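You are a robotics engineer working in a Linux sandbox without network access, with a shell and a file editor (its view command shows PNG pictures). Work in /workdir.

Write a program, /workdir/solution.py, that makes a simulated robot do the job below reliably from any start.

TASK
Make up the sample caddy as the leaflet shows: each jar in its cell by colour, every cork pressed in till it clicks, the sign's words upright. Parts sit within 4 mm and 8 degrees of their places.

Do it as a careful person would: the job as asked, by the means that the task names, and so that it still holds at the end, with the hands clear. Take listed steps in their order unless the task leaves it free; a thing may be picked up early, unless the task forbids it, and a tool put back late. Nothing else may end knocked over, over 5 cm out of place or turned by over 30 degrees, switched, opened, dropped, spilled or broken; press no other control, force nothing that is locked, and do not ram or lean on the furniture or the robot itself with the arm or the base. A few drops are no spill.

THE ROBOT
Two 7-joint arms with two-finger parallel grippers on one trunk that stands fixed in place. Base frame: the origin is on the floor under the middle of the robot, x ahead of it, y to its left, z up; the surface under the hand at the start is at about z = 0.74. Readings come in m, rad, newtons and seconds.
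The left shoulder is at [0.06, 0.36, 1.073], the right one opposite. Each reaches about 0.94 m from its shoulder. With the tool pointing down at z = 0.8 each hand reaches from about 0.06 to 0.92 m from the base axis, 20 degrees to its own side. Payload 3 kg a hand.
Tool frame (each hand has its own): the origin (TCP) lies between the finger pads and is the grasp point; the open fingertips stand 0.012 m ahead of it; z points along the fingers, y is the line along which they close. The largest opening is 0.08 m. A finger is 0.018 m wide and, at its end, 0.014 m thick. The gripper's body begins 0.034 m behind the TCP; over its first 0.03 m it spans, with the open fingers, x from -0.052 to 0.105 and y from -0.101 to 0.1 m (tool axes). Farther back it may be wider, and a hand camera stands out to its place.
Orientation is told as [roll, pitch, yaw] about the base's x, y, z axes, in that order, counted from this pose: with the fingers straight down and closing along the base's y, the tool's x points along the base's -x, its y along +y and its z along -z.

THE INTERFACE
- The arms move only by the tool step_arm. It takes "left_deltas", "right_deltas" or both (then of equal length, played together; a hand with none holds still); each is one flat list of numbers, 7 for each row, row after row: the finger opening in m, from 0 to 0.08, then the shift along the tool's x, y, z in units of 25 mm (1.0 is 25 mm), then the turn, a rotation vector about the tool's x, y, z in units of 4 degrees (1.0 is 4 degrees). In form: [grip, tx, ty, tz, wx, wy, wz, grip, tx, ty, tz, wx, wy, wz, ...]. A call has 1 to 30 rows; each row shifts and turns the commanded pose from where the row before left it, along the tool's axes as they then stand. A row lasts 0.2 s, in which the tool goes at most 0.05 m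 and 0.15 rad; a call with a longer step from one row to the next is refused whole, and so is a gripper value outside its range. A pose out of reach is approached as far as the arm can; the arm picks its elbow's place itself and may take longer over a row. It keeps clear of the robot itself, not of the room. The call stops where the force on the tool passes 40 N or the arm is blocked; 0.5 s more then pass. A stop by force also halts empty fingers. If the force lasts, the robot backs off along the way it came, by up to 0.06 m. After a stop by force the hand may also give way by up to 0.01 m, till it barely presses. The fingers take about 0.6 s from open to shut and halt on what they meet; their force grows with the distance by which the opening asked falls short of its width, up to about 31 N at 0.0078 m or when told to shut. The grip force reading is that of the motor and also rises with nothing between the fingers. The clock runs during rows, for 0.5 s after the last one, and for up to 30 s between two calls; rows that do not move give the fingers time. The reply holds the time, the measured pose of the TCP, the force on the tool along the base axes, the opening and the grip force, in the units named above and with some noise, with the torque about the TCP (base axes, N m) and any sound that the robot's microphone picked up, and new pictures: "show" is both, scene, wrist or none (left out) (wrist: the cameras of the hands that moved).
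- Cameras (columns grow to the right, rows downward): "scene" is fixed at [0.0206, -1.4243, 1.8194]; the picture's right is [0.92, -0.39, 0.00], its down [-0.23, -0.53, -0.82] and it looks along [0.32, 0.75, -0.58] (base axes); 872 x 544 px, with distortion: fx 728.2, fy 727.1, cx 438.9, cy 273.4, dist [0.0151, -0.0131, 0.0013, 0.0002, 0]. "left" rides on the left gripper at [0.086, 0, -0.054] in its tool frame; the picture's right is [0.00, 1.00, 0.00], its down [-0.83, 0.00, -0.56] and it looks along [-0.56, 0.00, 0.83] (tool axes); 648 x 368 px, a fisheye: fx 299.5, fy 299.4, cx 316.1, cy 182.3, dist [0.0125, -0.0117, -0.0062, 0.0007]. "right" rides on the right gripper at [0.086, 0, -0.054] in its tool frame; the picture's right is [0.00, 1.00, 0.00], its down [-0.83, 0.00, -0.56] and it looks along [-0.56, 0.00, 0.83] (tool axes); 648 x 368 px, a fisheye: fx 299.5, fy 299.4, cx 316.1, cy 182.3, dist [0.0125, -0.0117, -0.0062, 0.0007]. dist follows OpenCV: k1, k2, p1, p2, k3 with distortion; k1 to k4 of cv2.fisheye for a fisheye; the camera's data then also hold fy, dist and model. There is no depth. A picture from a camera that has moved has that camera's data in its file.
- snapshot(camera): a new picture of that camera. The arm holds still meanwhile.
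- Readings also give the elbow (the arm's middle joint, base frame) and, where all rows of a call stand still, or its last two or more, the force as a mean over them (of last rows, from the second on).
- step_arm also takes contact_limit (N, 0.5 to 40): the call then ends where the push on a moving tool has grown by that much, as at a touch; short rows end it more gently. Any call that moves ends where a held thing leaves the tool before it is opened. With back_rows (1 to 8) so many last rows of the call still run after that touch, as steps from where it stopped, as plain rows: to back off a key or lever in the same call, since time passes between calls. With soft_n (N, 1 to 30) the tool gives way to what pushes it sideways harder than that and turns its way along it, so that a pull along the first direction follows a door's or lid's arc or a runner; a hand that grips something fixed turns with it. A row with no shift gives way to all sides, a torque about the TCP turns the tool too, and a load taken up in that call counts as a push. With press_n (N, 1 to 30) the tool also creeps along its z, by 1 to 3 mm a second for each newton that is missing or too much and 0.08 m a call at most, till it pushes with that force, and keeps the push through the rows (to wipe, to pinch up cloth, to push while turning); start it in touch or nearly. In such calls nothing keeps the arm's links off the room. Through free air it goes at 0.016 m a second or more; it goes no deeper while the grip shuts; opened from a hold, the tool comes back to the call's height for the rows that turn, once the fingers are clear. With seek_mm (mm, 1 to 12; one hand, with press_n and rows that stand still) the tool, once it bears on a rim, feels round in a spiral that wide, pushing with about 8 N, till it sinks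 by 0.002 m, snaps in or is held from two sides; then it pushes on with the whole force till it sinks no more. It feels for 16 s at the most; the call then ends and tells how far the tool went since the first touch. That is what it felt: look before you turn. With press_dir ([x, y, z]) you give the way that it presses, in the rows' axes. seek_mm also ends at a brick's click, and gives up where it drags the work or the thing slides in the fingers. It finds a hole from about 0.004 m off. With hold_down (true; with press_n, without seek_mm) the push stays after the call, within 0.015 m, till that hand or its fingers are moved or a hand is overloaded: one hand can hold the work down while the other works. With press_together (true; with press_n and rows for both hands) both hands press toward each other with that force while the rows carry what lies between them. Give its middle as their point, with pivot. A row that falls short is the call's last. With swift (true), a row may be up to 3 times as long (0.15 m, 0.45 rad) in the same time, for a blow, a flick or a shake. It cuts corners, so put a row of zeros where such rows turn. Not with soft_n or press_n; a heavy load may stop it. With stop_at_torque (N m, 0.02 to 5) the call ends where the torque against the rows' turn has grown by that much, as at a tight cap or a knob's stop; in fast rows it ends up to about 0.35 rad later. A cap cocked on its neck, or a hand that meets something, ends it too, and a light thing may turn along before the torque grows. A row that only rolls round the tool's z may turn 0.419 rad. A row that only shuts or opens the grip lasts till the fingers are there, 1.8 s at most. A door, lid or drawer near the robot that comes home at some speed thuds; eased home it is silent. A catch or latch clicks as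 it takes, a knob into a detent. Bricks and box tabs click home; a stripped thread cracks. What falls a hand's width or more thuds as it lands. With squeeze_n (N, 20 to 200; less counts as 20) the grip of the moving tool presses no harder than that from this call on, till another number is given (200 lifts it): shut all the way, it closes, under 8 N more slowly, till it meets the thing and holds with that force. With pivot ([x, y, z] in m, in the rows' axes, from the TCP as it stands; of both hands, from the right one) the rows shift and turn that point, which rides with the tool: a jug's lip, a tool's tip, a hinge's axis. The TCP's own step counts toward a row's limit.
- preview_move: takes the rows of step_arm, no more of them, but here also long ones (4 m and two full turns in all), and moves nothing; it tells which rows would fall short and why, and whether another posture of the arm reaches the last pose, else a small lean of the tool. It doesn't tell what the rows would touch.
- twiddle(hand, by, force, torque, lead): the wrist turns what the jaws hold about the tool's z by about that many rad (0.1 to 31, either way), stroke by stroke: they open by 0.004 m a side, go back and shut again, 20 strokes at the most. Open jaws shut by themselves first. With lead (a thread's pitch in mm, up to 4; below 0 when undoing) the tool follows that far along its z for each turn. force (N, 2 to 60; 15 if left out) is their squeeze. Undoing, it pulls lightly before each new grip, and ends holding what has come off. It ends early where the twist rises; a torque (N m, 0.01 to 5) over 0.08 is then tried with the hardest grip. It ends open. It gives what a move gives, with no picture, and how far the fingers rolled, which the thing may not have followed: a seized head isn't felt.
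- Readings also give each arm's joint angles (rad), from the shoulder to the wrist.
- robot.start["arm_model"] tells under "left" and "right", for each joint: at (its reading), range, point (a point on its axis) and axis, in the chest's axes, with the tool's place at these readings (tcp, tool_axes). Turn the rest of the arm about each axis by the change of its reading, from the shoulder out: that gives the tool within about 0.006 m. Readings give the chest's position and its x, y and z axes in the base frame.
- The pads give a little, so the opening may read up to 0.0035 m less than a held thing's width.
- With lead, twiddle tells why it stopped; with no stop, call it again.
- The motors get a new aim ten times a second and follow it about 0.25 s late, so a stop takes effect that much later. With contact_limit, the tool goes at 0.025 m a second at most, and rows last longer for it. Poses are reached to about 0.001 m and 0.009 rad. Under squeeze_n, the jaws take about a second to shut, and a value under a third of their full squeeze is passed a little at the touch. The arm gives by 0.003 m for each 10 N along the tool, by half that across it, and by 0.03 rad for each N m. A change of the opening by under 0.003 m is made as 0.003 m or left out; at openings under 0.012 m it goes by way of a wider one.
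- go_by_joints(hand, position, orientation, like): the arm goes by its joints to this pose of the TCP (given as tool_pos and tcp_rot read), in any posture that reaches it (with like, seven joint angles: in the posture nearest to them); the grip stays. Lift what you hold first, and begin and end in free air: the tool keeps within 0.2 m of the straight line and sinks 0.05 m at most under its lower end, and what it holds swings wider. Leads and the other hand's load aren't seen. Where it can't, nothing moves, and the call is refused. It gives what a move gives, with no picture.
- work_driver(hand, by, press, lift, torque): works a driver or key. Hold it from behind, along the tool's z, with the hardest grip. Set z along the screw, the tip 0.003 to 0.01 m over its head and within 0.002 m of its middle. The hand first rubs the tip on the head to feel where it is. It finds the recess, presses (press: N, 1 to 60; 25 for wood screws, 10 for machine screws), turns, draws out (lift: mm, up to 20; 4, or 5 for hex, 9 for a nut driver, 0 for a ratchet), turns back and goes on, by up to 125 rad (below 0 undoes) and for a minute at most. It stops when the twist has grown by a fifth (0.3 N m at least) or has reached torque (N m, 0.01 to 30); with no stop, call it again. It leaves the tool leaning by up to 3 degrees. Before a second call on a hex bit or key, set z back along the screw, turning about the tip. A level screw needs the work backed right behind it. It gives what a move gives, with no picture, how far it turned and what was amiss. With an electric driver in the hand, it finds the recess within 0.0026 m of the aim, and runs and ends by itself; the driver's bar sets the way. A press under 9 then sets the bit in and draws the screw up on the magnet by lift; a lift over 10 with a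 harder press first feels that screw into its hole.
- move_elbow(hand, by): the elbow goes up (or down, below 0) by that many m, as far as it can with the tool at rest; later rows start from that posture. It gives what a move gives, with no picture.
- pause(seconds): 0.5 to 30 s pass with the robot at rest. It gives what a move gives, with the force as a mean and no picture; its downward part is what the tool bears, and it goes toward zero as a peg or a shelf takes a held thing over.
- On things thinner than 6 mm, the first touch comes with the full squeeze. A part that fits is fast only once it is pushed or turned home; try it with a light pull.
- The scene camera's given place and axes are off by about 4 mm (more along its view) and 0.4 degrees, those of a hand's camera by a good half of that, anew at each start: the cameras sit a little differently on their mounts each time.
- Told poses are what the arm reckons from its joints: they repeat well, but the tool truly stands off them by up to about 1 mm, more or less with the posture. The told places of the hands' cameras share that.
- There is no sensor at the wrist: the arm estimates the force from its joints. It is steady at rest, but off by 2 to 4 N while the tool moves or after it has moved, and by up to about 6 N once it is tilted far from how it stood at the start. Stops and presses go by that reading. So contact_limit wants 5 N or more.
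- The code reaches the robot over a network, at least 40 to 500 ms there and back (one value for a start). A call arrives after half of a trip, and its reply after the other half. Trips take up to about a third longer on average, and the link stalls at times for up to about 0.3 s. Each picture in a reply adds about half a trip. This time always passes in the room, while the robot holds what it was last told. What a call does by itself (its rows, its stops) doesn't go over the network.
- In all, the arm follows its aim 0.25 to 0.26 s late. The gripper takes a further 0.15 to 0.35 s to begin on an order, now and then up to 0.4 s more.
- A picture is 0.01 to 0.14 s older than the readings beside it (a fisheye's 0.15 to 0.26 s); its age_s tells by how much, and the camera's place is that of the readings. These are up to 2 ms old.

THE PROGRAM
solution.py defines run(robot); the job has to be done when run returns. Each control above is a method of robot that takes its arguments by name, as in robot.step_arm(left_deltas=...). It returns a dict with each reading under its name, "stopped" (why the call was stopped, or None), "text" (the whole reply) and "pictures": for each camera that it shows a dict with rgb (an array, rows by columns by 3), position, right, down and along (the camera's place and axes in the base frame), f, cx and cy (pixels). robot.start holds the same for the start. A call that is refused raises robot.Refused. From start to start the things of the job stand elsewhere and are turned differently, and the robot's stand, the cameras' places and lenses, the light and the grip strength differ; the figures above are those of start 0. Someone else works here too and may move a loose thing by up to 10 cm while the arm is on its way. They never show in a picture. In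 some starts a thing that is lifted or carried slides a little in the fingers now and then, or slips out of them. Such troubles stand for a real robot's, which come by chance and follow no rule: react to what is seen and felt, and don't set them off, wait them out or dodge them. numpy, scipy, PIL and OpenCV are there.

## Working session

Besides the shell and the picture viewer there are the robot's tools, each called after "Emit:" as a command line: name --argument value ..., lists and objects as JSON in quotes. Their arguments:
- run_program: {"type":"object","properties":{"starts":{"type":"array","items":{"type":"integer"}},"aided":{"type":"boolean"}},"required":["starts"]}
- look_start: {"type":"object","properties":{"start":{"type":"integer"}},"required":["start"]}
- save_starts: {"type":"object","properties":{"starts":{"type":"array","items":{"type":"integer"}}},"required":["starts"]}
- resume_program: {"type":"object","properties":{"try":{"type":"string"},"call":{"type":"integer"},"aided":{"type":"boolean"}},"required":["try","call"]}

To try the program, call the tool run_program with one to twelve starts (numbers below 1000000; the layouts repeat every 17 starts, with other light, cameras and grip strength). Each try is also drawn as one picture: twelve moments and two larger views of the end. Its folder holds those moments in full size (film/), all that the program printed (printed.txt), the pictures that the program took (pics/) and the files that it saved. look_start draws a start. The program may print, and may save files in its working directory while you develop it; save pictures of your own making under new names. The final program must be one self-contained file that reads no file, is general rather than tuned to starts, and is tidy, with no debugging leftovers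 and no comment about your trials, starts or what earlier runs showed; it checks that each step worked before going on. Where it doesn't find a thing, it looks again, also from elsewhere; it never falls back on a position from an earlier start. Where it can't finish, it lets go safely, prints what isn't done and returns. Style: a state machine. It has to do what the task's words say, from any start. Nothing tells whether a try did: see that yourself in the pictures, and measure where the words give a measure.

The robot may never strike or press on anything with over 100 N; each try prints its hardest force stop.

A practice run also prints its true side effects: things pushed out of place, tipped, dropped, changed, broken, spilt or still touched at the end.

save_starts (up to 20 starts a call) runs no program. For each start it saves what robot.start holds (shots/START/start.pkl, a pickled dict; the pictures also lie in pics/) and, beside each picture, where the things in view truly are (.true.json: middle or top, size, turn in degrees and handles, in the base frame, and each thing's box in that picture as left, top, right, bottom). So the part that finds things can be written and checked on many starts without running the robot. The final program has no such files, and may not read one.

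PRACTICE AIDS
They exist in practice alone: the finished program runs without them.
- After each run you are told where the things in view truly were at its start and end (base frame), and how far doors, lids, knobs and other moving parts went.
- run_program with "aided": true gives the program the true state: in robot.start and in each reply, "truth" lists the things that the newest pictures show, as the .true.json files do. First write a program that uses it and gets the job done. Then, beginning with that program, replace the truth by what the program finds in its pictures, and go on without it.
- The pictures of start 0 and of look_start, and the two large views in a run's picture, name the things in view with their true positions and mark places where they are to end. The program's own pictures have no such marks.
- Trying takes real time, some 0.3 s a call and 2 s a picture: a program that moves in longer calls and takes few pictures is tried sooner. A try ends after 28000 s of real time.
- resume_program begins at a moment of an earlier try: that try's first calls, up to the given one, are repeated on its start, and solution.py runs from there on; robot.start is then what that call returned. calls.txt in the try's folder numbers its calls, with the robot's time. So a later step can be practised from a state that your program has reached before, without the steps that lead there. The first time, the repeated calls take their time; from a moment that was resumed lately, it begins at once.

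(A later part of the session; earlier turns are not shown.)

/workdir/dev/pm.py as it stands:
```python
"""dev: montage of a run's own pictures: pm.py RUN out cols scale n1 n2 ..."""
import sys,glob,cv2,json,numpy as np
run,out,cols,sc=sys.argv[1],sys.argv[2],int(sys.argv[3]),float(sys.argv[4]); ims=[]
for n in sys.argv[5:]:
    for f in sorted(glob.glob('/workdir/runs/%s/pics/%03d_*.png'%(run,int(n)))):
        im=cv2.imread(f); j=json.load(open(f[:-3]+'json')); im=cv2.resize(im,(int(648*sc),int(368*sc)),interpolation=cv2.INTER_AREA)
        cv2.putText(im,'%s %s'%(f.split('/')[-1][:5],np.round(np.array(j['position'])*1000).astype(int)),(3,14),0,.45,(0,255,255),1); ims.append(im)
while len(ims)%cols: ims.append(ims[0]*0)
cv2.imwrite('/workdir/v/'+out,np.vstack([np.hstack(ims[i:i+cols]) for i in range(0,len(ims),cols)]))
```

```bash
cd /workdir; cat src/f_arm.py src/h_scene.py
```

```text
# ------------------------------------------------------------------ the robot

SWIVELS = (0, 0.3, -0.3, 0.6, -0.6)
STILL_ROWS = 3


class Trouble(Exception):
    """A step did not work out."""


class Thing:
    """Something on the table; `sure` is false while it has to be looked for."""

    def __init__(self, name, shape, pose=None):
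        self.name, self.shape, self.pose = name, shape, pose
        self.sure = pose is not None

    @property
    def body(self):
        return self.shape, self.pose

    @property
    def centre(self):
        return apply(self.pose, self.shape.centre)

    def seen_at(self, pose):
        self.pose, self.sure = pose, True

    def missed(self, why):
        self.sure = False
        return Trouble(f"the {self.name} {why}")


class Chain:
    """An arm's joints, as the robot describes them. The third joint's angle is called the swivel."""

    # Balls that cover the forearm: how far each lies from the elbow toward the wrist, and their radii.
    SHARES, RADII = np.array([0, 0.5, 1]), np.array([0.13, 0.105, 0.09])

    def __init__(self, model, chest):
        self.points, self.axes = apply(chest, model["point"]), unit(model["axis"]) @ chest[:3, :3].T
        self.rest, (self.low, self.high) = np.array(model["at"]), np.transpose(model["range"])
        self.tool = chest @ frame(model["tcp"], np.transpose(model["tool_axes"]))

    def forward(self, joints):
        """The tool's pose, and a point and a direction for each joint's axis."""
        pose, points, axes = np.eye(4), [], []
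        for point, axis, change in zip(self.points, self.axes, joints - self.rest):
            points.append(apply(pose, point))
            axes.append(pose[:3, :3] @ axis)
            swing = rotation(axis * change)
            pose = pose @ frame(point - swing @ point, swing)
        return pose @ self.tool, np.array(points), np.array(axes)

    def solve(self, target, joints, swivel=None, rounds=8):
        """The joints that reach a pose by the least change, with a given swivel if any."""
        for _ in range(rounds):
            pose, points, axes = self.forward(joints)
            miss = np.r_[origin(target) - origin(pose), rotation_vector(target[:3, :3] @ pose[:3, :3].T)]
            slopes = np.hstack([np.cross(axes, origin(pose) - points), axes]).T
            if swivel is not None:
                slopes, miss = np.vstack([slopes, np.eye(7)[2]]), np.r_[miss, swivel - joints[2]]
            if abs(miss).max() < 0.001:
                break
            change = slopes.T @ np.linalg.solve(slopes @ slopes.T + 1e-4 * np.eye(len(miss)), miss)
            joints = joints + change / max(1, abs(change).max() / 0.4)
        return joints

    def track(self, way, joints, swivel=None):
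        return [joints := self.solve(pose, joints, swivel, 3) for pose in way]

    def strain(self, way, postures, obstacles):
        """Zero while the arm gets to each pose with its forearm free and its joints at ease; 1 is too much."""
        poses, points, _ = map(np.array, zip(*map(self.forward, postures)))
        postures = np.array(postures)
        balls = (points[:, 3:4] + self.SHARES[:, None] * (points[:, 4:5] - points[:, 3:4])).reshape(-1, 3)
        overlap = max((self.RADII - shape.distance(apply(inverse(pose), balls)).reshape(-1, 3)).max()
                      for shape, pose in obstacles)
        spare = np.minimum(postures - self.low, self.high - postures).min()
        miss = np.linalg.norm(poses[:, :3, 3] - np.array(way)[:, :3, 3], axis=1).max()
        return (max(0, overlap / 0.02) + np.clip(1 - spare / 0.15, 0, 3) / 3 + max(0, miss / 0.015 - 0.2)
                + np.clip(abs(postures[:, 2]).max() - 0.7, 0, 0.5))


class Rig:
    """Both arms, the robot's latest reply, and whether a click has been heard."""

    def __init__(self, robot):
        self.robot, self.reply = robot, robot.start
        self.left, self.right = Arm(self, "left"), Arm(self, "right")
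        self.arms = (self.left, self.right)
        self.clicked = False

    def other(self, arm):
        return self.left if arm is self.right else self.right

    def call(self, control, ways, **options):
        """Makes one call that takes arms along their ways, and takes note of what came of it."""
        try:
            self.reply = control(**options)
        except self.robot.Refused as refusal:
            raise Trouble(str(refusal)) from refusal
        self.clicked |= any(sound in self.reply["text"].partition("heard:")[2] for sound in ("snap", "click"))
        for arm, way in ways.items():
            arm.follow(way, pressing="press_n" in options)
        for arm in self.arms:
            if (lost := arm.lost_load()) and arm in ways:
                raise Trouble(f"the {lost.name} has slipped out of the fingers")

    def play(self, ways, look=False, **options):
        """Takes arms through their lists of poses, a row for each; gives the new views, if any."""
        count = max(map(len, ways.values())) + STILL_ROWS * look
        ways = {arm: way + way[-1:] * (count - len(way)) for arm, way in ways.items()}
        for first in range(0, count, 30):
            parts = {arm: way[first:first + 30] for arm, way in ways.items()}
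            rows = {f"{arm.side}_deltas": arm.rows(part) for arm, part in parts.items()}
            if look and first + 30 >= count:
                options["show"] = "wrist"
            self.call(self.robot.step_arm, parts, **rows, **options)
            if self.reply["stopped"]:
                break
        return [self.view(arm) for arm in ways if "show" in options]

    def view(self, arm):
        loads = [each.load.body for each in self.arms if each.load]
        return View(self.reply["pictures"][arm.side], arm.mount, arm.gains, [each.hand for each in self.arms] + loads)

    def travel(self, routes, look=False, step=0.04):
        """Moves arms through free air, each by way of its own list of poses."""
        views = self.play({arm: arm.way([arm.aim] + route, step) for arm, route in routes.items()}, look)
        if self.reply["stopped"]:
            raise Trouble(self.reply["stopped"])
        for arm, route in routes.items():
            if np.linalg.norm(origin(arm.pose) - origin(route[-1])) > 0.025:
                raise Trouble(f"the {arm.side} hand fell short of its aim")
        return views


class Arm:
    """One arm: its readings, the pose it was last told (`aim`), and what it holds.

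    `hold` is the load's pose in the tool frame.
    """

    def __init__(self, rig, side):
        self.rig, self.side = rig, side
        self.outward = 1 if side == "left" else -1
        chest = frame(rig.reply["chest position"], np.transpose(rig.reply["chest axes"]))
        self.chain = Chain(rig.reply["arm_model"][side], chest)
        self.shoulder = self.chain.points[0]
        self.aim, self.opening = self.pose, 0.08
        self.mount, self.gains = np.eye(4), white_balance(rig.reply["pictures"][side])
        self.load, self.hold, self.held_width = None, None, None
        self.first_view = View(rig.reply["pictures"][side], self.mount, self.gains, [])
        self.camera_in_tool = inverse(self.pose) @ self.first_view.told

    @property
    def pose(self):
        axes = Rotation.from_euler("xyz", self.rig.reply[f"{self.side}_tcp_rot"]).as_matrix()
        return frame(self.rig.reply[f"{self.side}_tool_pos"], axes) @ turn(Y, 180)

    @property
    def joints(self):
        return np.array(self.rig.reply[f"{self.side}_joint angles"])

    @property
    def width(self):
        return self.rig.reply[f"{self.side}_gripper_width"]

    @property
    def hand(self):
        return hand_shape(round(1000 * self.width)), self.pose

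    def bodies(self, pose, opening=None):
        """The hand and its load as they would be with the tool at a pose."""
        hand = hand_shape(round(1000 * (self.width if opening is None else opening))), pose
        return [hand] + ([(self.load.shape, pose @ self.hold)] if self.load else [])

    def imagined_view(self, pose, blockers):
        view = copy.copy(self.first_view)
        view.camera, view.blockers = pose @ self.camera_in_tool, self.bodies(pose) + blockers
        return view

    # ---- reach

    def attitude(self, pose):
        """The tool's swing from straight down and its yaw (rad), the yaw as the wrist can turn to it."""
        swing = swing_between(-Z, pose[:3, 2])[:3, :3]
        middle = heading(swing.T @ self.wrist(pose)[1]) - 45 * self.outward
        return np.r_[rotation_vector(swing)[:2], math.radians(middle + self.wrist_turn(pose))]

    def wrist(self, pose):
        """The wrist's place from the shoulder, and the way from it to the tool's axis."""
        along = pose[:3, 2]
        flange = origin(pose) - 0.207 * along - self.shoulder
        out = unit(flange - along * (flange @ along))
        return flange - 0.088 * out, out

    def stretch(self, pose):
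        """How far the wrist is from the shoulder; the straight arm spans 0.72 m."""
        return np.linalg.norm(self.wrist(pose)[0])

    def wrist_turn(self, pose):
        """About how far the last joint stands from the middle of its range."""
        return wrapped(heading(-self.wrist(pose)[1] @ pose[:3, :3]) + 45 * self.outward)

    def reaches(self, *poses):
        """A quick test of reach; `fits` is the thorough one."""
        return all(0.26 < self.stretch(pose) < 0.716 and abs(self.wrist_turn(pose)) < 152 for pose in poses)

    def fits(self, pose, obstacles):
        way = self.way([self.chain.tool, pose], 0.1, 0.3)
        postures = (self.chain.track(way + [pose], self.chain.rest, swivel)[-1:] for swivel in (None, *SWIVELS))
        return any(self.chain.strain([pose], posture, obstacles) < 0.05 for posture in postures)

    def strain(self, route, obstacles, swivel=None):
        """The strain along a route, if the arm takes the given swivel at its first pose."""
        way = self.way(route)
        joints = self.chain.solve(route[0], self.chain.solve(route[0], self.joints), swivel)
        return self.chain.strain(way, self.chain.track(way, joints), obstacles)

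    def effort(self, pose):
        return np.linalg.norm(self.attitude(pose) - self.attitude(self.aim))

    # ---- moves

    def way(self, route, step=0.04, swing=0.125):
        """A pose for each row, straight from the first pose of the route through the others."""
        poses = []
        for start, end in zip(route, route[1:]):
            before, after = (np.r_[origin(pose), self.attitude(pose)] for pose in (start, end))
            change = after - before
            count = math.ceil(max(np.linalg.norm(change[:3]) / step, np.linalg.norm(change[3:]) / swing, 0.1))
            for x, y, z, swing_x, swing_y, yaw in np.linspace(before, after, count + 1)[1:]:
                poses.append(frame((x, y, z), rotation((swing_x, swing_y, 0)) @ rotation(Z * yaw)) @ turn(Y, 180))
        return poses

    def rows(self, way):
        steps = [inverse(before) @ after for before, after in zip([self.aim] + way, way)]
        opening = 0.0 if self.load else min(self.opening, 0.08)
        return [float(value) for step in steps for value in
                (opening, *origin(step) / 0.025, *np.degrees(rotation_vector(step[:3, :3])) / 4)]

    def follow(self, way, pressing):
        """Brings the aim up to date after a call. A press shifts it unseen, which shows in the next free move."""
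        reply, pose = self.rig.reply, self.pose
        if "commanded pose is now the measured" in reply["text"]:
            self.aim = pose
        elif reply["stopped"]:
            spots = [placed(end, origin(start) + share * (origin(end) - origin(start)))
                     for start, end in zip([self.aim] + way, way) for share in np.linspace(0, 1, 21)]
            self.aim = min(spots, key=lambda spot: np.linalg.norm(origin(spot) - origin(pose))
                           + 0.1 * np.linalg.norm(spot[:3, :3] - pose[:3, :3]))
        else:
            self.aim = way[-1]
        if not pressing and np.linalg.norm(reply[f"{self.side}_ft_force"]) < 6:
            if np.linalg.norm(origin(pose) - origin(self.aim)) > 0.0018:
                self.aim = placed(self.aim, origin(pose))
            if np.linalg.norm(rotation_vector(pose[:3, :3].T @ self.aim[:3, :3])) > 0.012:
                self.aim = placed(pose, origin(self.aim))

    def go(self, *route, look=False, step=0.04):
        return self.rig.travel({self: list(route)}, look, step)

    def creep(self, target, limit=9, step=0.01):
        """Goes slowly to a pose and tells whether it got there without a touch."""
        self.rig.play({self: self.way([self.aim, target], step)}, contact_limit=limit)
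        return not self.rig.reply["stopped"]

    def steer(self, target):
        """Moves by the measured miss, which is finer than aiming at the target itself."""
        swing = target[:3, :3] @ self.pose[:3, :3].T
        if np.linalg.norm(rotation_vector(swing)) < 0.004:
            swing = np.eye(3)
        self.go(frame(origin(self.aim) + origin(target) - origin(self.pose), swing @ self.aim[:3, :3]))

    def press(self, force, way, **options):
        """Presses straight down, all along a way."""
        down = [float(value) for value in self.aim[:3, :3].T @ -Z]
        self.rig.play({self: way}, press_n=force, press_dir=down, **options)

    def swivel_to(self, swivel):
        """Swings the elbow round, in steps so small that the tool stays where it is."""
        aim, start = self.aim, self.joints[2]
        orientation = Rotation.from_matrix((aim @ turn(Y, 180))[:3, :3]).as_euler("xyz")
        for value in np.linspace(start, swivel, math.ceil(abs(swivel - start) / 0.45) + 1)[1:]:
            like = self.chain.solve(aim, self.joints, value)
            self.rig.call(self.rig.robot.go_by_joints, {self: [aim]}, hand=self.side, position=origin(aim).tolist(),
                          orientation=orientation.tolist(), like=like.tolist())

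    # ---- the fingers

    def jaws(self, opening):
        """Opens or shuts the fingers; a jolt halts them, so after one they are told again."""
        self.opening = opening
        self.rig.play({self: [self.aim]})
        if self.rig.reply["stopped"]:
            self.rig.play({self: [self.aim]})

    def take(self, thing, hold):
        self.load, self.hold, self.held_width = thing, hold, self.width
        thing.seen_at(self.pose @ hold)

    def lost_load(self):
        """Keeps track of the load, and gives it if it has left the fingers."""
        load = self.load
        if load:
            load.pose = self.pose @ self.hold
            if self.width < 0.4 * self.held_width:
                self.load, load.sure = None, False
        return None if self.load else load

    def release(self, opening):
        self.load = None
        self.jaws(opening)


# ------------------------------------------------------------------ what stands where

class Stage(enum.Enum):
    LOOSE = enum.auto()
    PUT_IN = enum.auto()
    PRESSED = enum.auto()
    DONE = enum.auto()


class Part(Thing):
    """A thing that goes into the caddy: its seat there, and how far above it it first meets a rim."""

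    def __init__(self, name, shape, seat, entry, colour=None, in_rack=None):
        super().__init__(name, shape)
        self.seat, self.entry, self.colour = seat, entry, colour
        self.rack_seat = self.in_rack = in_rack
        self.stage = Stage.LOOSE
        self.searches = self.blind_looks = self.hard_grips = self.set_downs = self.shifts = 0
        self.insertions = self.presses = 0


def cell(colour):
    column, row = CELLS[colour]
    x, y = CAVITY_MIDDLE
    return shift(x + (1 - column) * CELL_PITCH, y + (0.5 - row) * CELL_PITCH, CADDY_FLOOR)


class Scene:
    """What is known of the table, and the looks that keep it true."""

    def __init__(self):
        self.caddy, self.rack, self.leaflet = Thing("caddy", CADDY), Thing("rack", RACK), Thing("leaflet", LEAFLET)
        middle = shift(*CAVITY_MIDDLE, CADDY_FLOOR)
        self.dividers = [Part("long divider", LONG_DIVIDER, middle, 0.030, in_rack=shift(0, -0.045, 0))]
        for name, side, y in (("first", -1, -0.135), ("second", 1, -0.09)):
            seat = middle @ shift(side * CELL_PITCH / 2, 0, 0) @ turn(Z, -90)
            self.dividers.append(Part(f"{name} short divider", SHORT_DIVIDER, seat, 0.030, in_rack=shift(0, y, 0)))
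        self.jars = {colour: Part(f"{colour} jar", JAR, cell(colour), 0.040, colour) for colour in CELLS}
        self.corks = [Part(f"cork of the {colour} jar", CORK, cell(colour) @ ON_JAR, 0.009, colour) for colour in CELLS]
        self.spoon = Part("spoon", SPOON, shift(*SPOON_HOLE, CADDY_FLOOR), 0.030, in_rack=shift(0.15, -0.05, 0))
        self.sign = Part("sign", SIGN, shift(*SLOT_MIDDLE, CADDY_FLOOR), 0.030, in_rack=np.eye(4))
        self.parts = [*self.dividers, *self.jars.values(), *self.corks, self.spoon, self.sign]
        self.loose_corks, self.room, self.boards = [], [], []
        self.area, self.overview = None, []
        self.empty_spots = []

    def bodies(self, *leaving_out):
        """All things of known place, as (shape, pose) pairs."""
        things = [self.caddy, self.rack, self.leaflet, *self.parts, *self.loose_corks]
        return [thing.body for thing in things if thing.sure and thing not in leaving_out]

    def near(self, thing):
        """The bodies that could hide a thing."""
        return [(shape, pose) for shape, pose in self.bodies(thing)
                if shape.distance(apply(inverse(pose), thing.centre[None]))[0] < thing.shape.radius + 0.06]

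    def ground_under(self, spot, margin):
        """The heights at which something may stand at a spot."""
        inside = -min(JAR_BOARD.distance(apply(inverse(pose), [(*spot[:2], TABLE + 0.004)]))[0]
                      for pose in self.boards + [self.rack.pose])
        return [BOARD] if inside > 0.0039 else [TABLE, BOARD] if inside > -margin else [TABLE]

    def on_rack(self, thing):
        return JAR_BOARD.distance(apply(inverse(self.rack.pose), [(*thing.centre[:2], TABLE + 0.004)]))[0] < 0

    def set_caddy(self, pose):
        for part in self.parts:
            if part.stage is not Stage.LOOSE:
                part.pose = pose @ inverse(self.caddy.pose) @ part.pose
        self.caddy.seen_at(pose)

    def set_rack(self, pose):
        self.rack.seen_at(pose)
        for part in self.parts:
            if part.in_rack is not None:
                part.seen_at(pose @ part.in_rack)

    def see_caddy(self, views):
        score, pose = settle(CADDY, self.caddy.pose, views, 0.008, (-2, 0, 2), self.near(self.caddy))
        if score < 0.45:
            raise self.caddy.missed("is not where it was")
        self.set_caddy(pose)

    def see_rack(self, views):
        score, pose = settle(RACK, self.rack.pose, views, 0.012, (-3, 0, 3), self.near(self.rack))
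        if score < 0.4:
            raise self.rack.missed("is not where it was")
        self.set_rack(pose)

    def see_surroundings(self, part, views):
        """Measures the caddy or the rack if a fallen part is near it, and does not hide it."""
        for thing, see in ((self.caddy, self.see_caddy), (self.rack, self.see_rack)):
            if gap(part.body, [thing.body]) < 0.05:
                with contextlib.suppress(Trouble):
                    see(views)
                thing.sure = True

    def see_leaflet(self, views):
        others = self.bodies(self.leaflet)
        if self.leaflet.sure:
            score, pose = settle(LEAFLET, self.leaflet.pose, views, 0.012, others=others)
        else:
            score, pose = find_leaflet(views, self.area, origin(self.rack.pose)[0] + 0.015, others)
        if score > 0.5:
            self.leaflet.seen_at(pose)

    def see_jar(self, jar, views):
        score, pose = find_jar(jar.colour, views, self.area)
        if score > ROUND_MATCH:
            jar.seen_at(pose)

    def doubt(self, shape, pose):
        """A finding counts for less where a hand has already found nothing."""
        return 0.08 * sum(np.linalg.norm(apply(pose, shape.centre) - spot) < 0.02 for spot in self.empty_spots)

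    def see_corks(self, views):
        """Adds the corks that the pictures show to the loose ones."""
        found = distinct((score - self.doubt(CORK, pose), pose) for score, pose in find_corks(views, self.area, self.bodies()))
        self.loose_corks += [Thing("cork", CORK, pose) for score, pose in found if score > ROUND_MATCH]

    def see_fallen(self, part, views, spot, reach):
        """Finds a plate or the spoon about a spot, and turns its frame so that its y points upward."""
        shape, others = part.shape, self.bodies(part) + [(JAR_BOARD, pose) for pose in self.boards]
        twins = [apply(pose, shape.centre) for other, pose in others if other is shape]
        likely = [part.pose] if part.sure else [self.rack.pose @ part.rack_seat, self.caddy.pose @ part.seat]
        score, pose = best((score - self.doubt(shape, pose), pose)
                           for score, pose in find_fallen(shape, likely, spot, reach, views, others)
                           if all(np.linalg.norm(apply(pose, shape.centre) - twin) > 0.01 for twin in twins))
        if score < max(0.4, (0.47 if shape is SIGN else 0.55) - 0.025 * part.blind_looks):
            part.blind_looks += 1
            raise part.missed("is not found")
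        part.seen_at(pose @ turn(Z, 180 * (pose[2, 1] < 0)))

    def see_round(self, thing, views):
        """Measures a loose jar or cork; tells whether it stands plainly upright."""
        shape, others, foot = thing.shape, self.near(thing), lowest([thing.body])
        grounds = self.ground_under(thing.centre, 0.03) + [foot] * bool(foot > BOARD + 0.004)
        score, pose = find_round(shape, thing.centre, views, 0.016, others, grounds)
        if (score < ROUND_MATCH or gap((shape, pose), others) < -0.006
                or colour_share(shape, pose, views, thing.colour if shape is JAR else "tan") < 0.2):
            self.empty_spots.append(thing.centre)
            raise thing.missed("is not where it was")
        centre = apply(pose, shape.centre)
        standing = best(settle(shape, shift(*centre[:2], height), views, 0.006, others=others)
                        for height in self.ground_under(centre, 0.008))
        upright = angle(pose[:3, 2], Z) < 12 and standing[0] > score - 0.06
        thing.seen_at(standing[1] if upright else pose)
        return upright

    def see_load(self, arm, views):
        """The load's pose as the pictures show it.

        It can slide and swing in the fingers. From one side that is hard to tell, so it is
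        believed only on strong evidence, or once the part has failed to go in.
        """
        part, tool, others = arm.load, arm.pose, self.near(arm.load)
        shape, axes = part.shape, tool[:3, :3]

        def refined(poses, offsets, freedom):
            pose = fit(shape, search(shape, poses, views, offsets, others)[1], views, np.array(freedom), axes, others)
            return match(shape, pose, views, others=others)[0], pose

        two_sides = len(views) > 1
        along = 0.003 if shape in DIVIDERS else 0.0002 if shape in (CORK, SPOON) else 0.002
        score, pose = refined([tool @ arm.hold], grid((1.5 * along, 0.002, 0), 0.001) @ axes.T,
                              (along, 0.001, 0.0006, 0.3, 0.3, 0.3))
        if shape not in DIVIDERS and (part.insertions or shape is not SPOON):
            middle = tool @ shift(0, (inverse(tool) @ pose - arm.hold)[1, 3], 0)
            slides = (grid((0.010, 0, 0.012), 0.001) @ axes.T if two_sides else
                      np.outer(np.arange(-8 if part.insertions else 0, 14), -0.001 * Z))
            slid = refined([middle @ turn(Y, swing) @ arm.hold for swing in sorted(range(-24, 25, 2), key=abs)],
                           slides, (along, 0.001, 0.001, 0.3, 1, 0.3))
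            if slid[0] > score + (0.06 if two_sides or part.insertions else 0.22):
                return slid[1]
        return pose
```

```bash
cd /workdir; python3 dev/pm.py 033_start217 a.png 3 0.75 382 383 384 389 391 392 393 395 405 406 414 421 448; python3 dev/pm.py 033_start207 b.png 3 0.75 34 42 43 313 314 315 316 319 321 322 341 342 343 344 353 354 355 363; python3 dev/pm.py 033_start211 c.png 3 0.75 9 18 26 38 348 349 350 353 354 355 356 357 358 366 367 368 369 378 379
```

```text
(no output)
```

View /workdir/v/a.png

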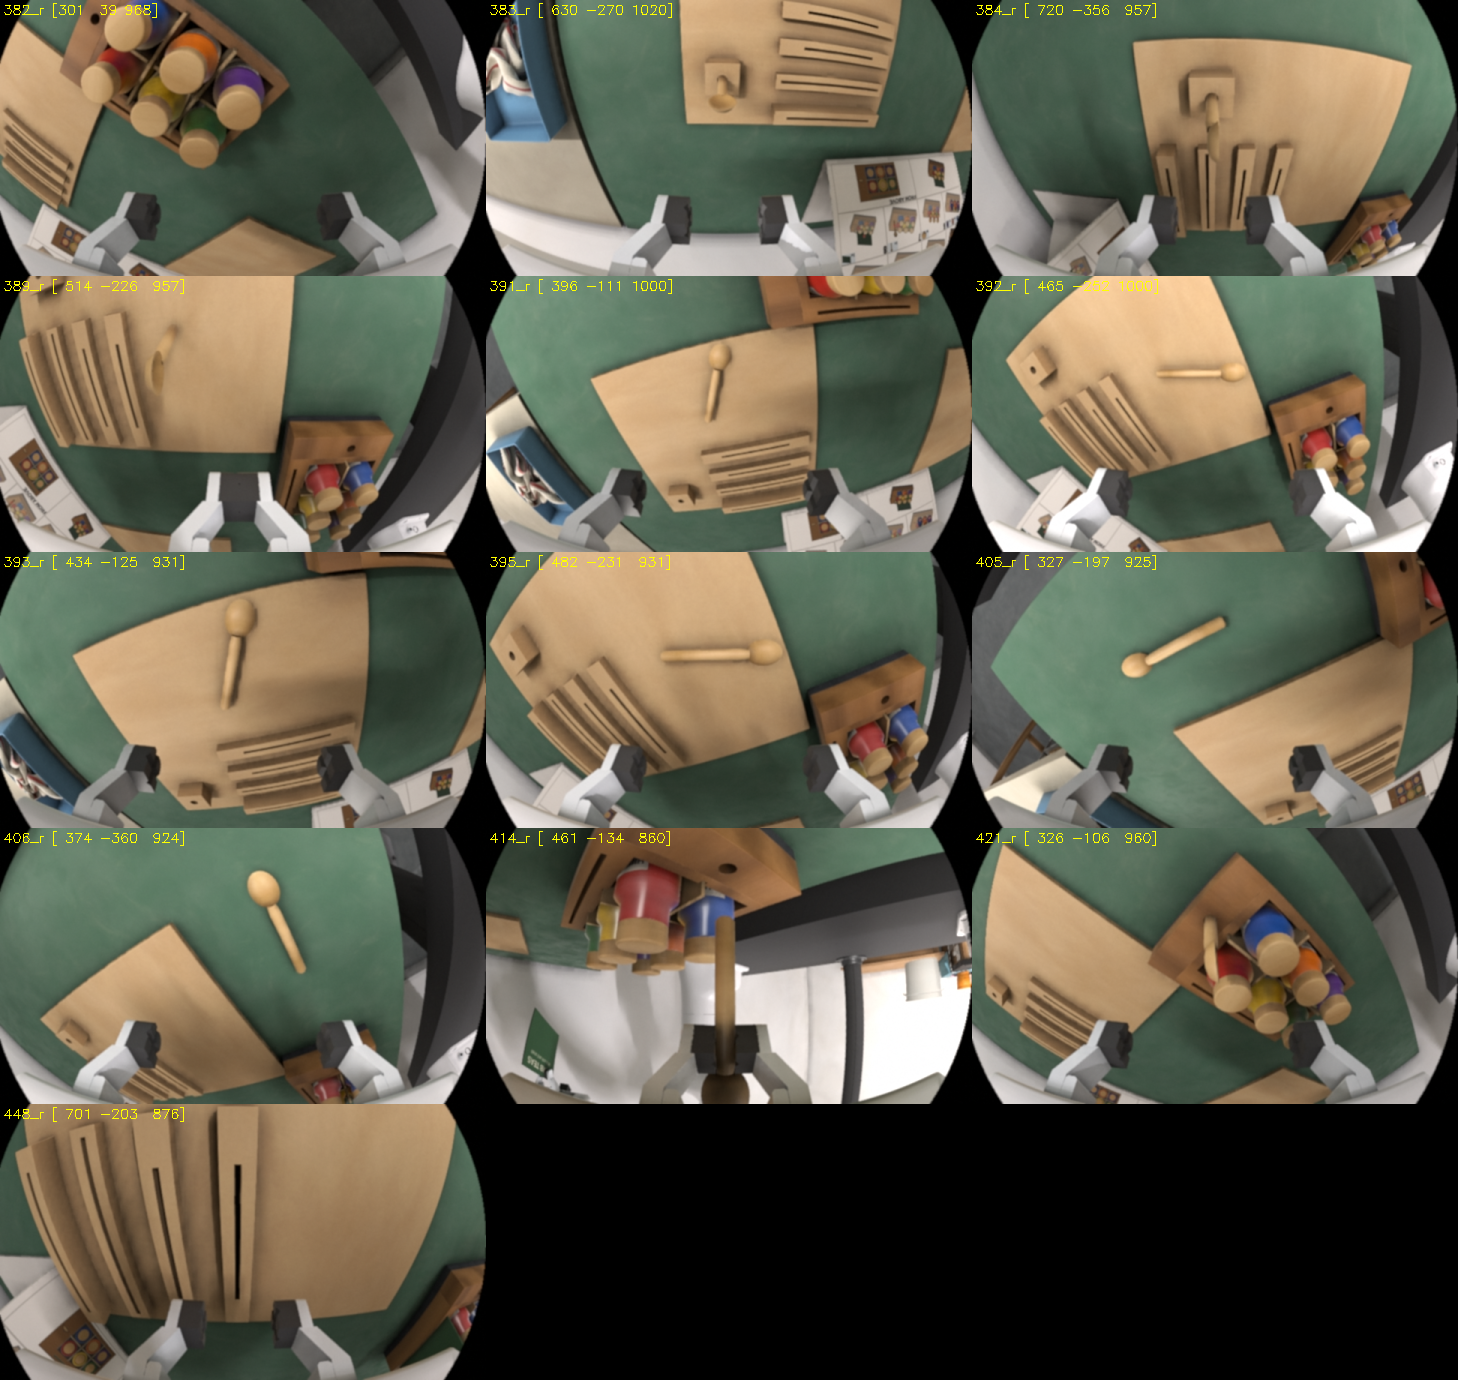

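View /workdir/v/b.png

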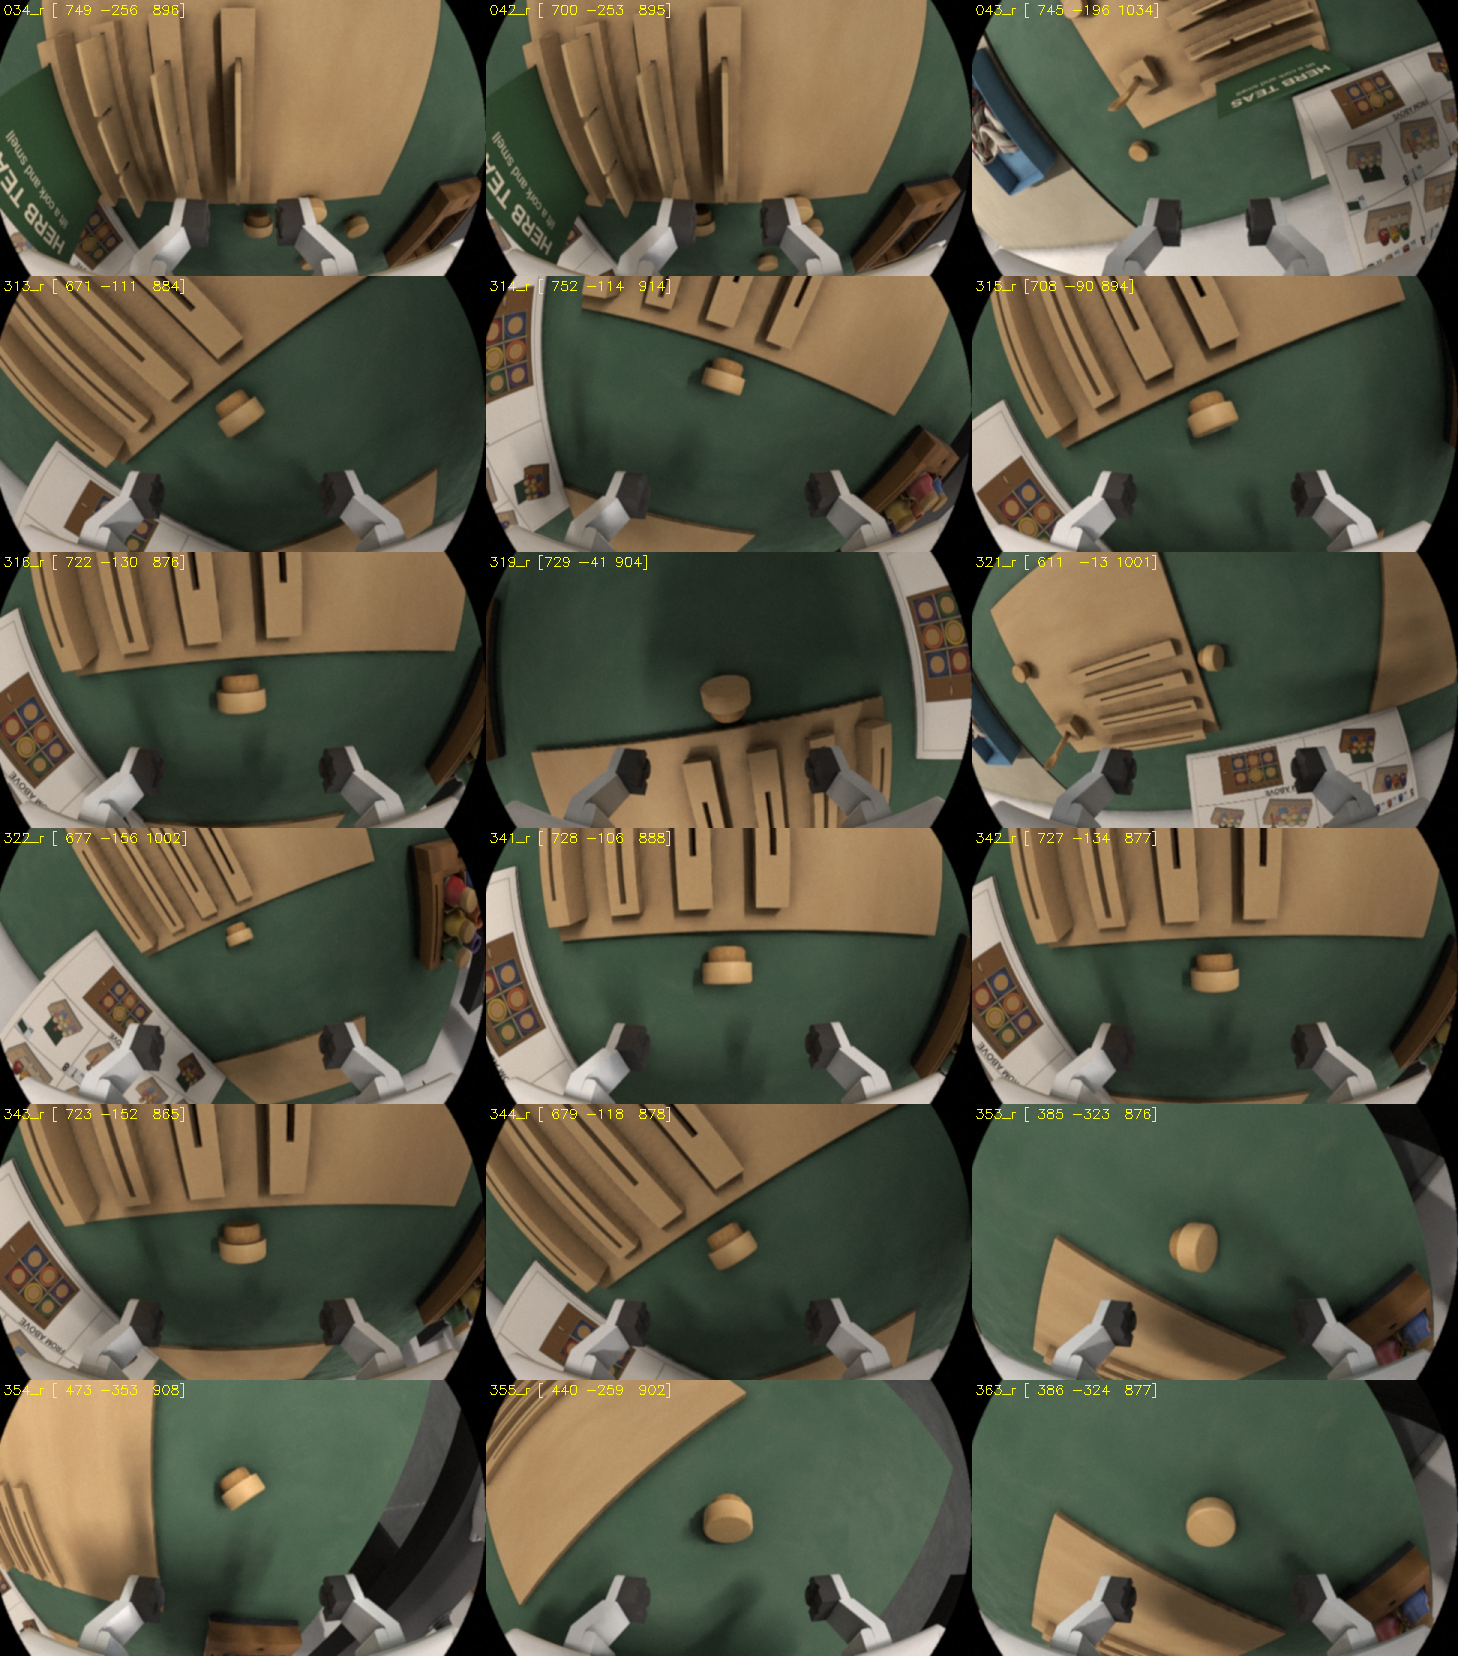

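```bash
cd /workdir; cat dev/ed.py; cat src/g_plan.py | sed -n 1,106p
```

```text
def sub(f,a,b,n=1):
    f=f if f.startswith('/') else '/workdir/src/'+[x for x in __import__('os').listdir('/workdir/src') if x.startswith(f)][0]
    s=open(f).read(); assert s.count(a)>=1,(f,a); assert n==0 or s.count(a)==1,('many',f,a); open(f,'w').write(s.replace(a,b))
def between(f,a,b,new):
    f='/workdir/src/'+[x for x in __import__('os').listdir('/workdir/src') if x.startswith(f)][0]
    s=open(f).read(); i=s.index(a); k=s.index(b,i+1); open(f,'w').write(s[:i]+new+s[k:])
# ------------------------------------------------------------------ planning

# The ways to sweep the table: the near and the far x, the height, the yaw and the lean.
SWEEPS = ((0.455, 0.70, 1.0, 0, 12), (0.44, 0.66, 1.03, 0, 25), (0.52, 0.72, 1.0, 35, 12), (0.52, 0.72, 1.0, -35, 12))
STANDING_TILTS = (0, 5, 10, 15, 20, 24)


def face_grip(point, flip, tilt=0):
    """A tool pose in a thing's frame that closes along its y; tilt above 0 lifts the camera."""
    return frame(point) @ turn(Z, flip) @ turn(Y, 180 + tilt)


def usual_grip(shape, outward):
    """The grip on the top of a plate or the spoon; each hand takes its own end of the sign and leans away from the other."""
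    if shape is SIGN:
        return face_grip((-0.03 * outward, 0, SIGN.height - 0.008), 90 - 90 * outward, -30)
    return face_grip((0, 0, 0.094 if shape is SPOON else 0.037), 180)


def spun_like(pose, model):
    """A round thing's pose, turned about its own axis so that it lies as much like the model as it can."""
    return placed(swing_between(model[:3, 2], pose[:3, 2]) @ model, origin(pose))


def backed(pose, distance=0.06):
    return pose @ shift(0, 0, -distance)


def looking_at(point, yaw, distance, steep=27):
    """A tool pose whose camera has the point in its free middle, `steep` degrees off the vertical."""
    pose = tool_pose(point, yaw, steep - 27, yaw)
    return pose @ turn(Y, -27) @ shift(0, 0, -distance) @ turn(Y, 27) @ shift(-0.086, 0, 0.054)


def centred_hold(shape, hold):
    """Where a thing comes to lie once the pads have closed on it from both sides."""
    grip_point = apply(inverse(hold), np.zeros(3))
    if shape not in (JAR, CORK):
        anchor, now = grip_point * (1, 0, 1), hold[:3, 1]
        wanted = Y * np.sign(now[1])
    elif by_its_ends(inverse(hold)):
        anchor, now = shape.centre, hold[:3, 2]
        wanted = Y * np.sign(now[1])
    else:
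        anchor, now = grip_point * Z, hold[:3, 2]
        wanted = now * (1, 0, 1)
    about = frame(apply(hold, anchor))
    hold = about @ swing_between(now, wanted) @ inverse(about) @ hold
    return moved(hold, -Y * apply(hold, anchor)[1])


def round_grips(shape, pose):
    """Tool poses, in its own frame, that take a jar or a cork; the plainest first."""
    lean, top_side = angle(pose[:3, 2], Z), heading(pose[2, :3])
    if lean < 40:
        top = shape.height - 0.0015 * (shape is CORK)
        return [face_grip((0, 0, top - 0.00006 * abs(tilt)), spin, tilt)
                for tilt in (0, 10, -10, 20, -20, 30, 40, 47, 52) for spin in range(0, 360, 10)]
    if lean > 140:
        return [face_grip(shape.centre, spin, 180 + tilt) for tilt in (45, 35, 20) for spin in range(0, 360, 15)]
    waist, backs = ((0, 0, 0.030), (-0.002, 0.002)) if shape is JAR else ((0, 0, 0.016), (0.002, 0.005))
    across = [face_grip(waist, roll, lean - slant) @ turn(Z, flip) for roll in (0, 15, -15, 30, -30)
              for slant in (45, 35, 25, 50, 10, 0, -15, -30, -45) for flip in (0, 180)]
    by_ends = [face_grip(shape.centre, roll, 90) @ turn(Z, flip)
               for roll in (0, 15, -15, 30, -30, 45, -45) for flip in (90, -90)]
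    return [backed(turn(Z, top_side) @ grip, back) for grip in across + by_ends for back in backs]


def by_its_ends(grip):
    return abs(grip[2, 1]) > 0.7


def bent_grip(grip, changes):
    """A grip on a round thing after three turns and two shifts, each from -1 to 1 of what the pads forgive."""
    slack = 20 if by_its_ends(grip) else 9
    return grip @ frame(axes=rotation(np.radians(changes[:3] * (slack, 12, slack)))) @ shift(
        0.004 * changes[3], 0, -0.004 * changes[4])


def setting_pose(shape, hold, tilt):
    """The tool's pose that rests a round load at a tilt on the origin, with the least lean of the hand."""
    axis = (turn(Y, 180) @ hold)[:3, 2]
    tool = turn(unit(np.cross(axis, Z)), angle(axis, Z) - tilt) @ turn(Y, 180)
    return moved(tool, -apply(tool @ hold, shape.centre) * (1, 1, 0) - Z * lowest([(shape, tool @ hold)]))


def can_stand(shape, grip):
    """Whether a grip lets the hand set a round thing down so nearly upright that it falls on its foot."""
    tool = setting_pose(shape, inverse(grip), STANDING_TILTS[-1])
    return lowest([(hand_shape(50), tool)]) > 0.004


def width_in(shape, grip):
    """The opening that just goes round a thing."""
    return 2 * abs(apply(inverse(grip), shape.skin)[:, 1]).max()


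def free_spots(views, area, half_sizes, wanted):
    """Spots of bare table with that much room about them, the nearest to the wanted one first."""
    spots, bare = colour_map(views, "table", TABLE + 0.008, area)
    window = np.ones([2 * round(size / 0.005) + 1 for size in half_sizes], np.uint8)
    solid = cv2.medianBlur((bare > 0.5).astype(np.uint8), 3)
    free = spots[cv2.erode(solid, window, borderValue=0) > 0] * (1, 1, 0) + TABLE * Z
    return free[np.argsort(np.linalg.norm(free[:, :2] - wanted, axis=1))]
```

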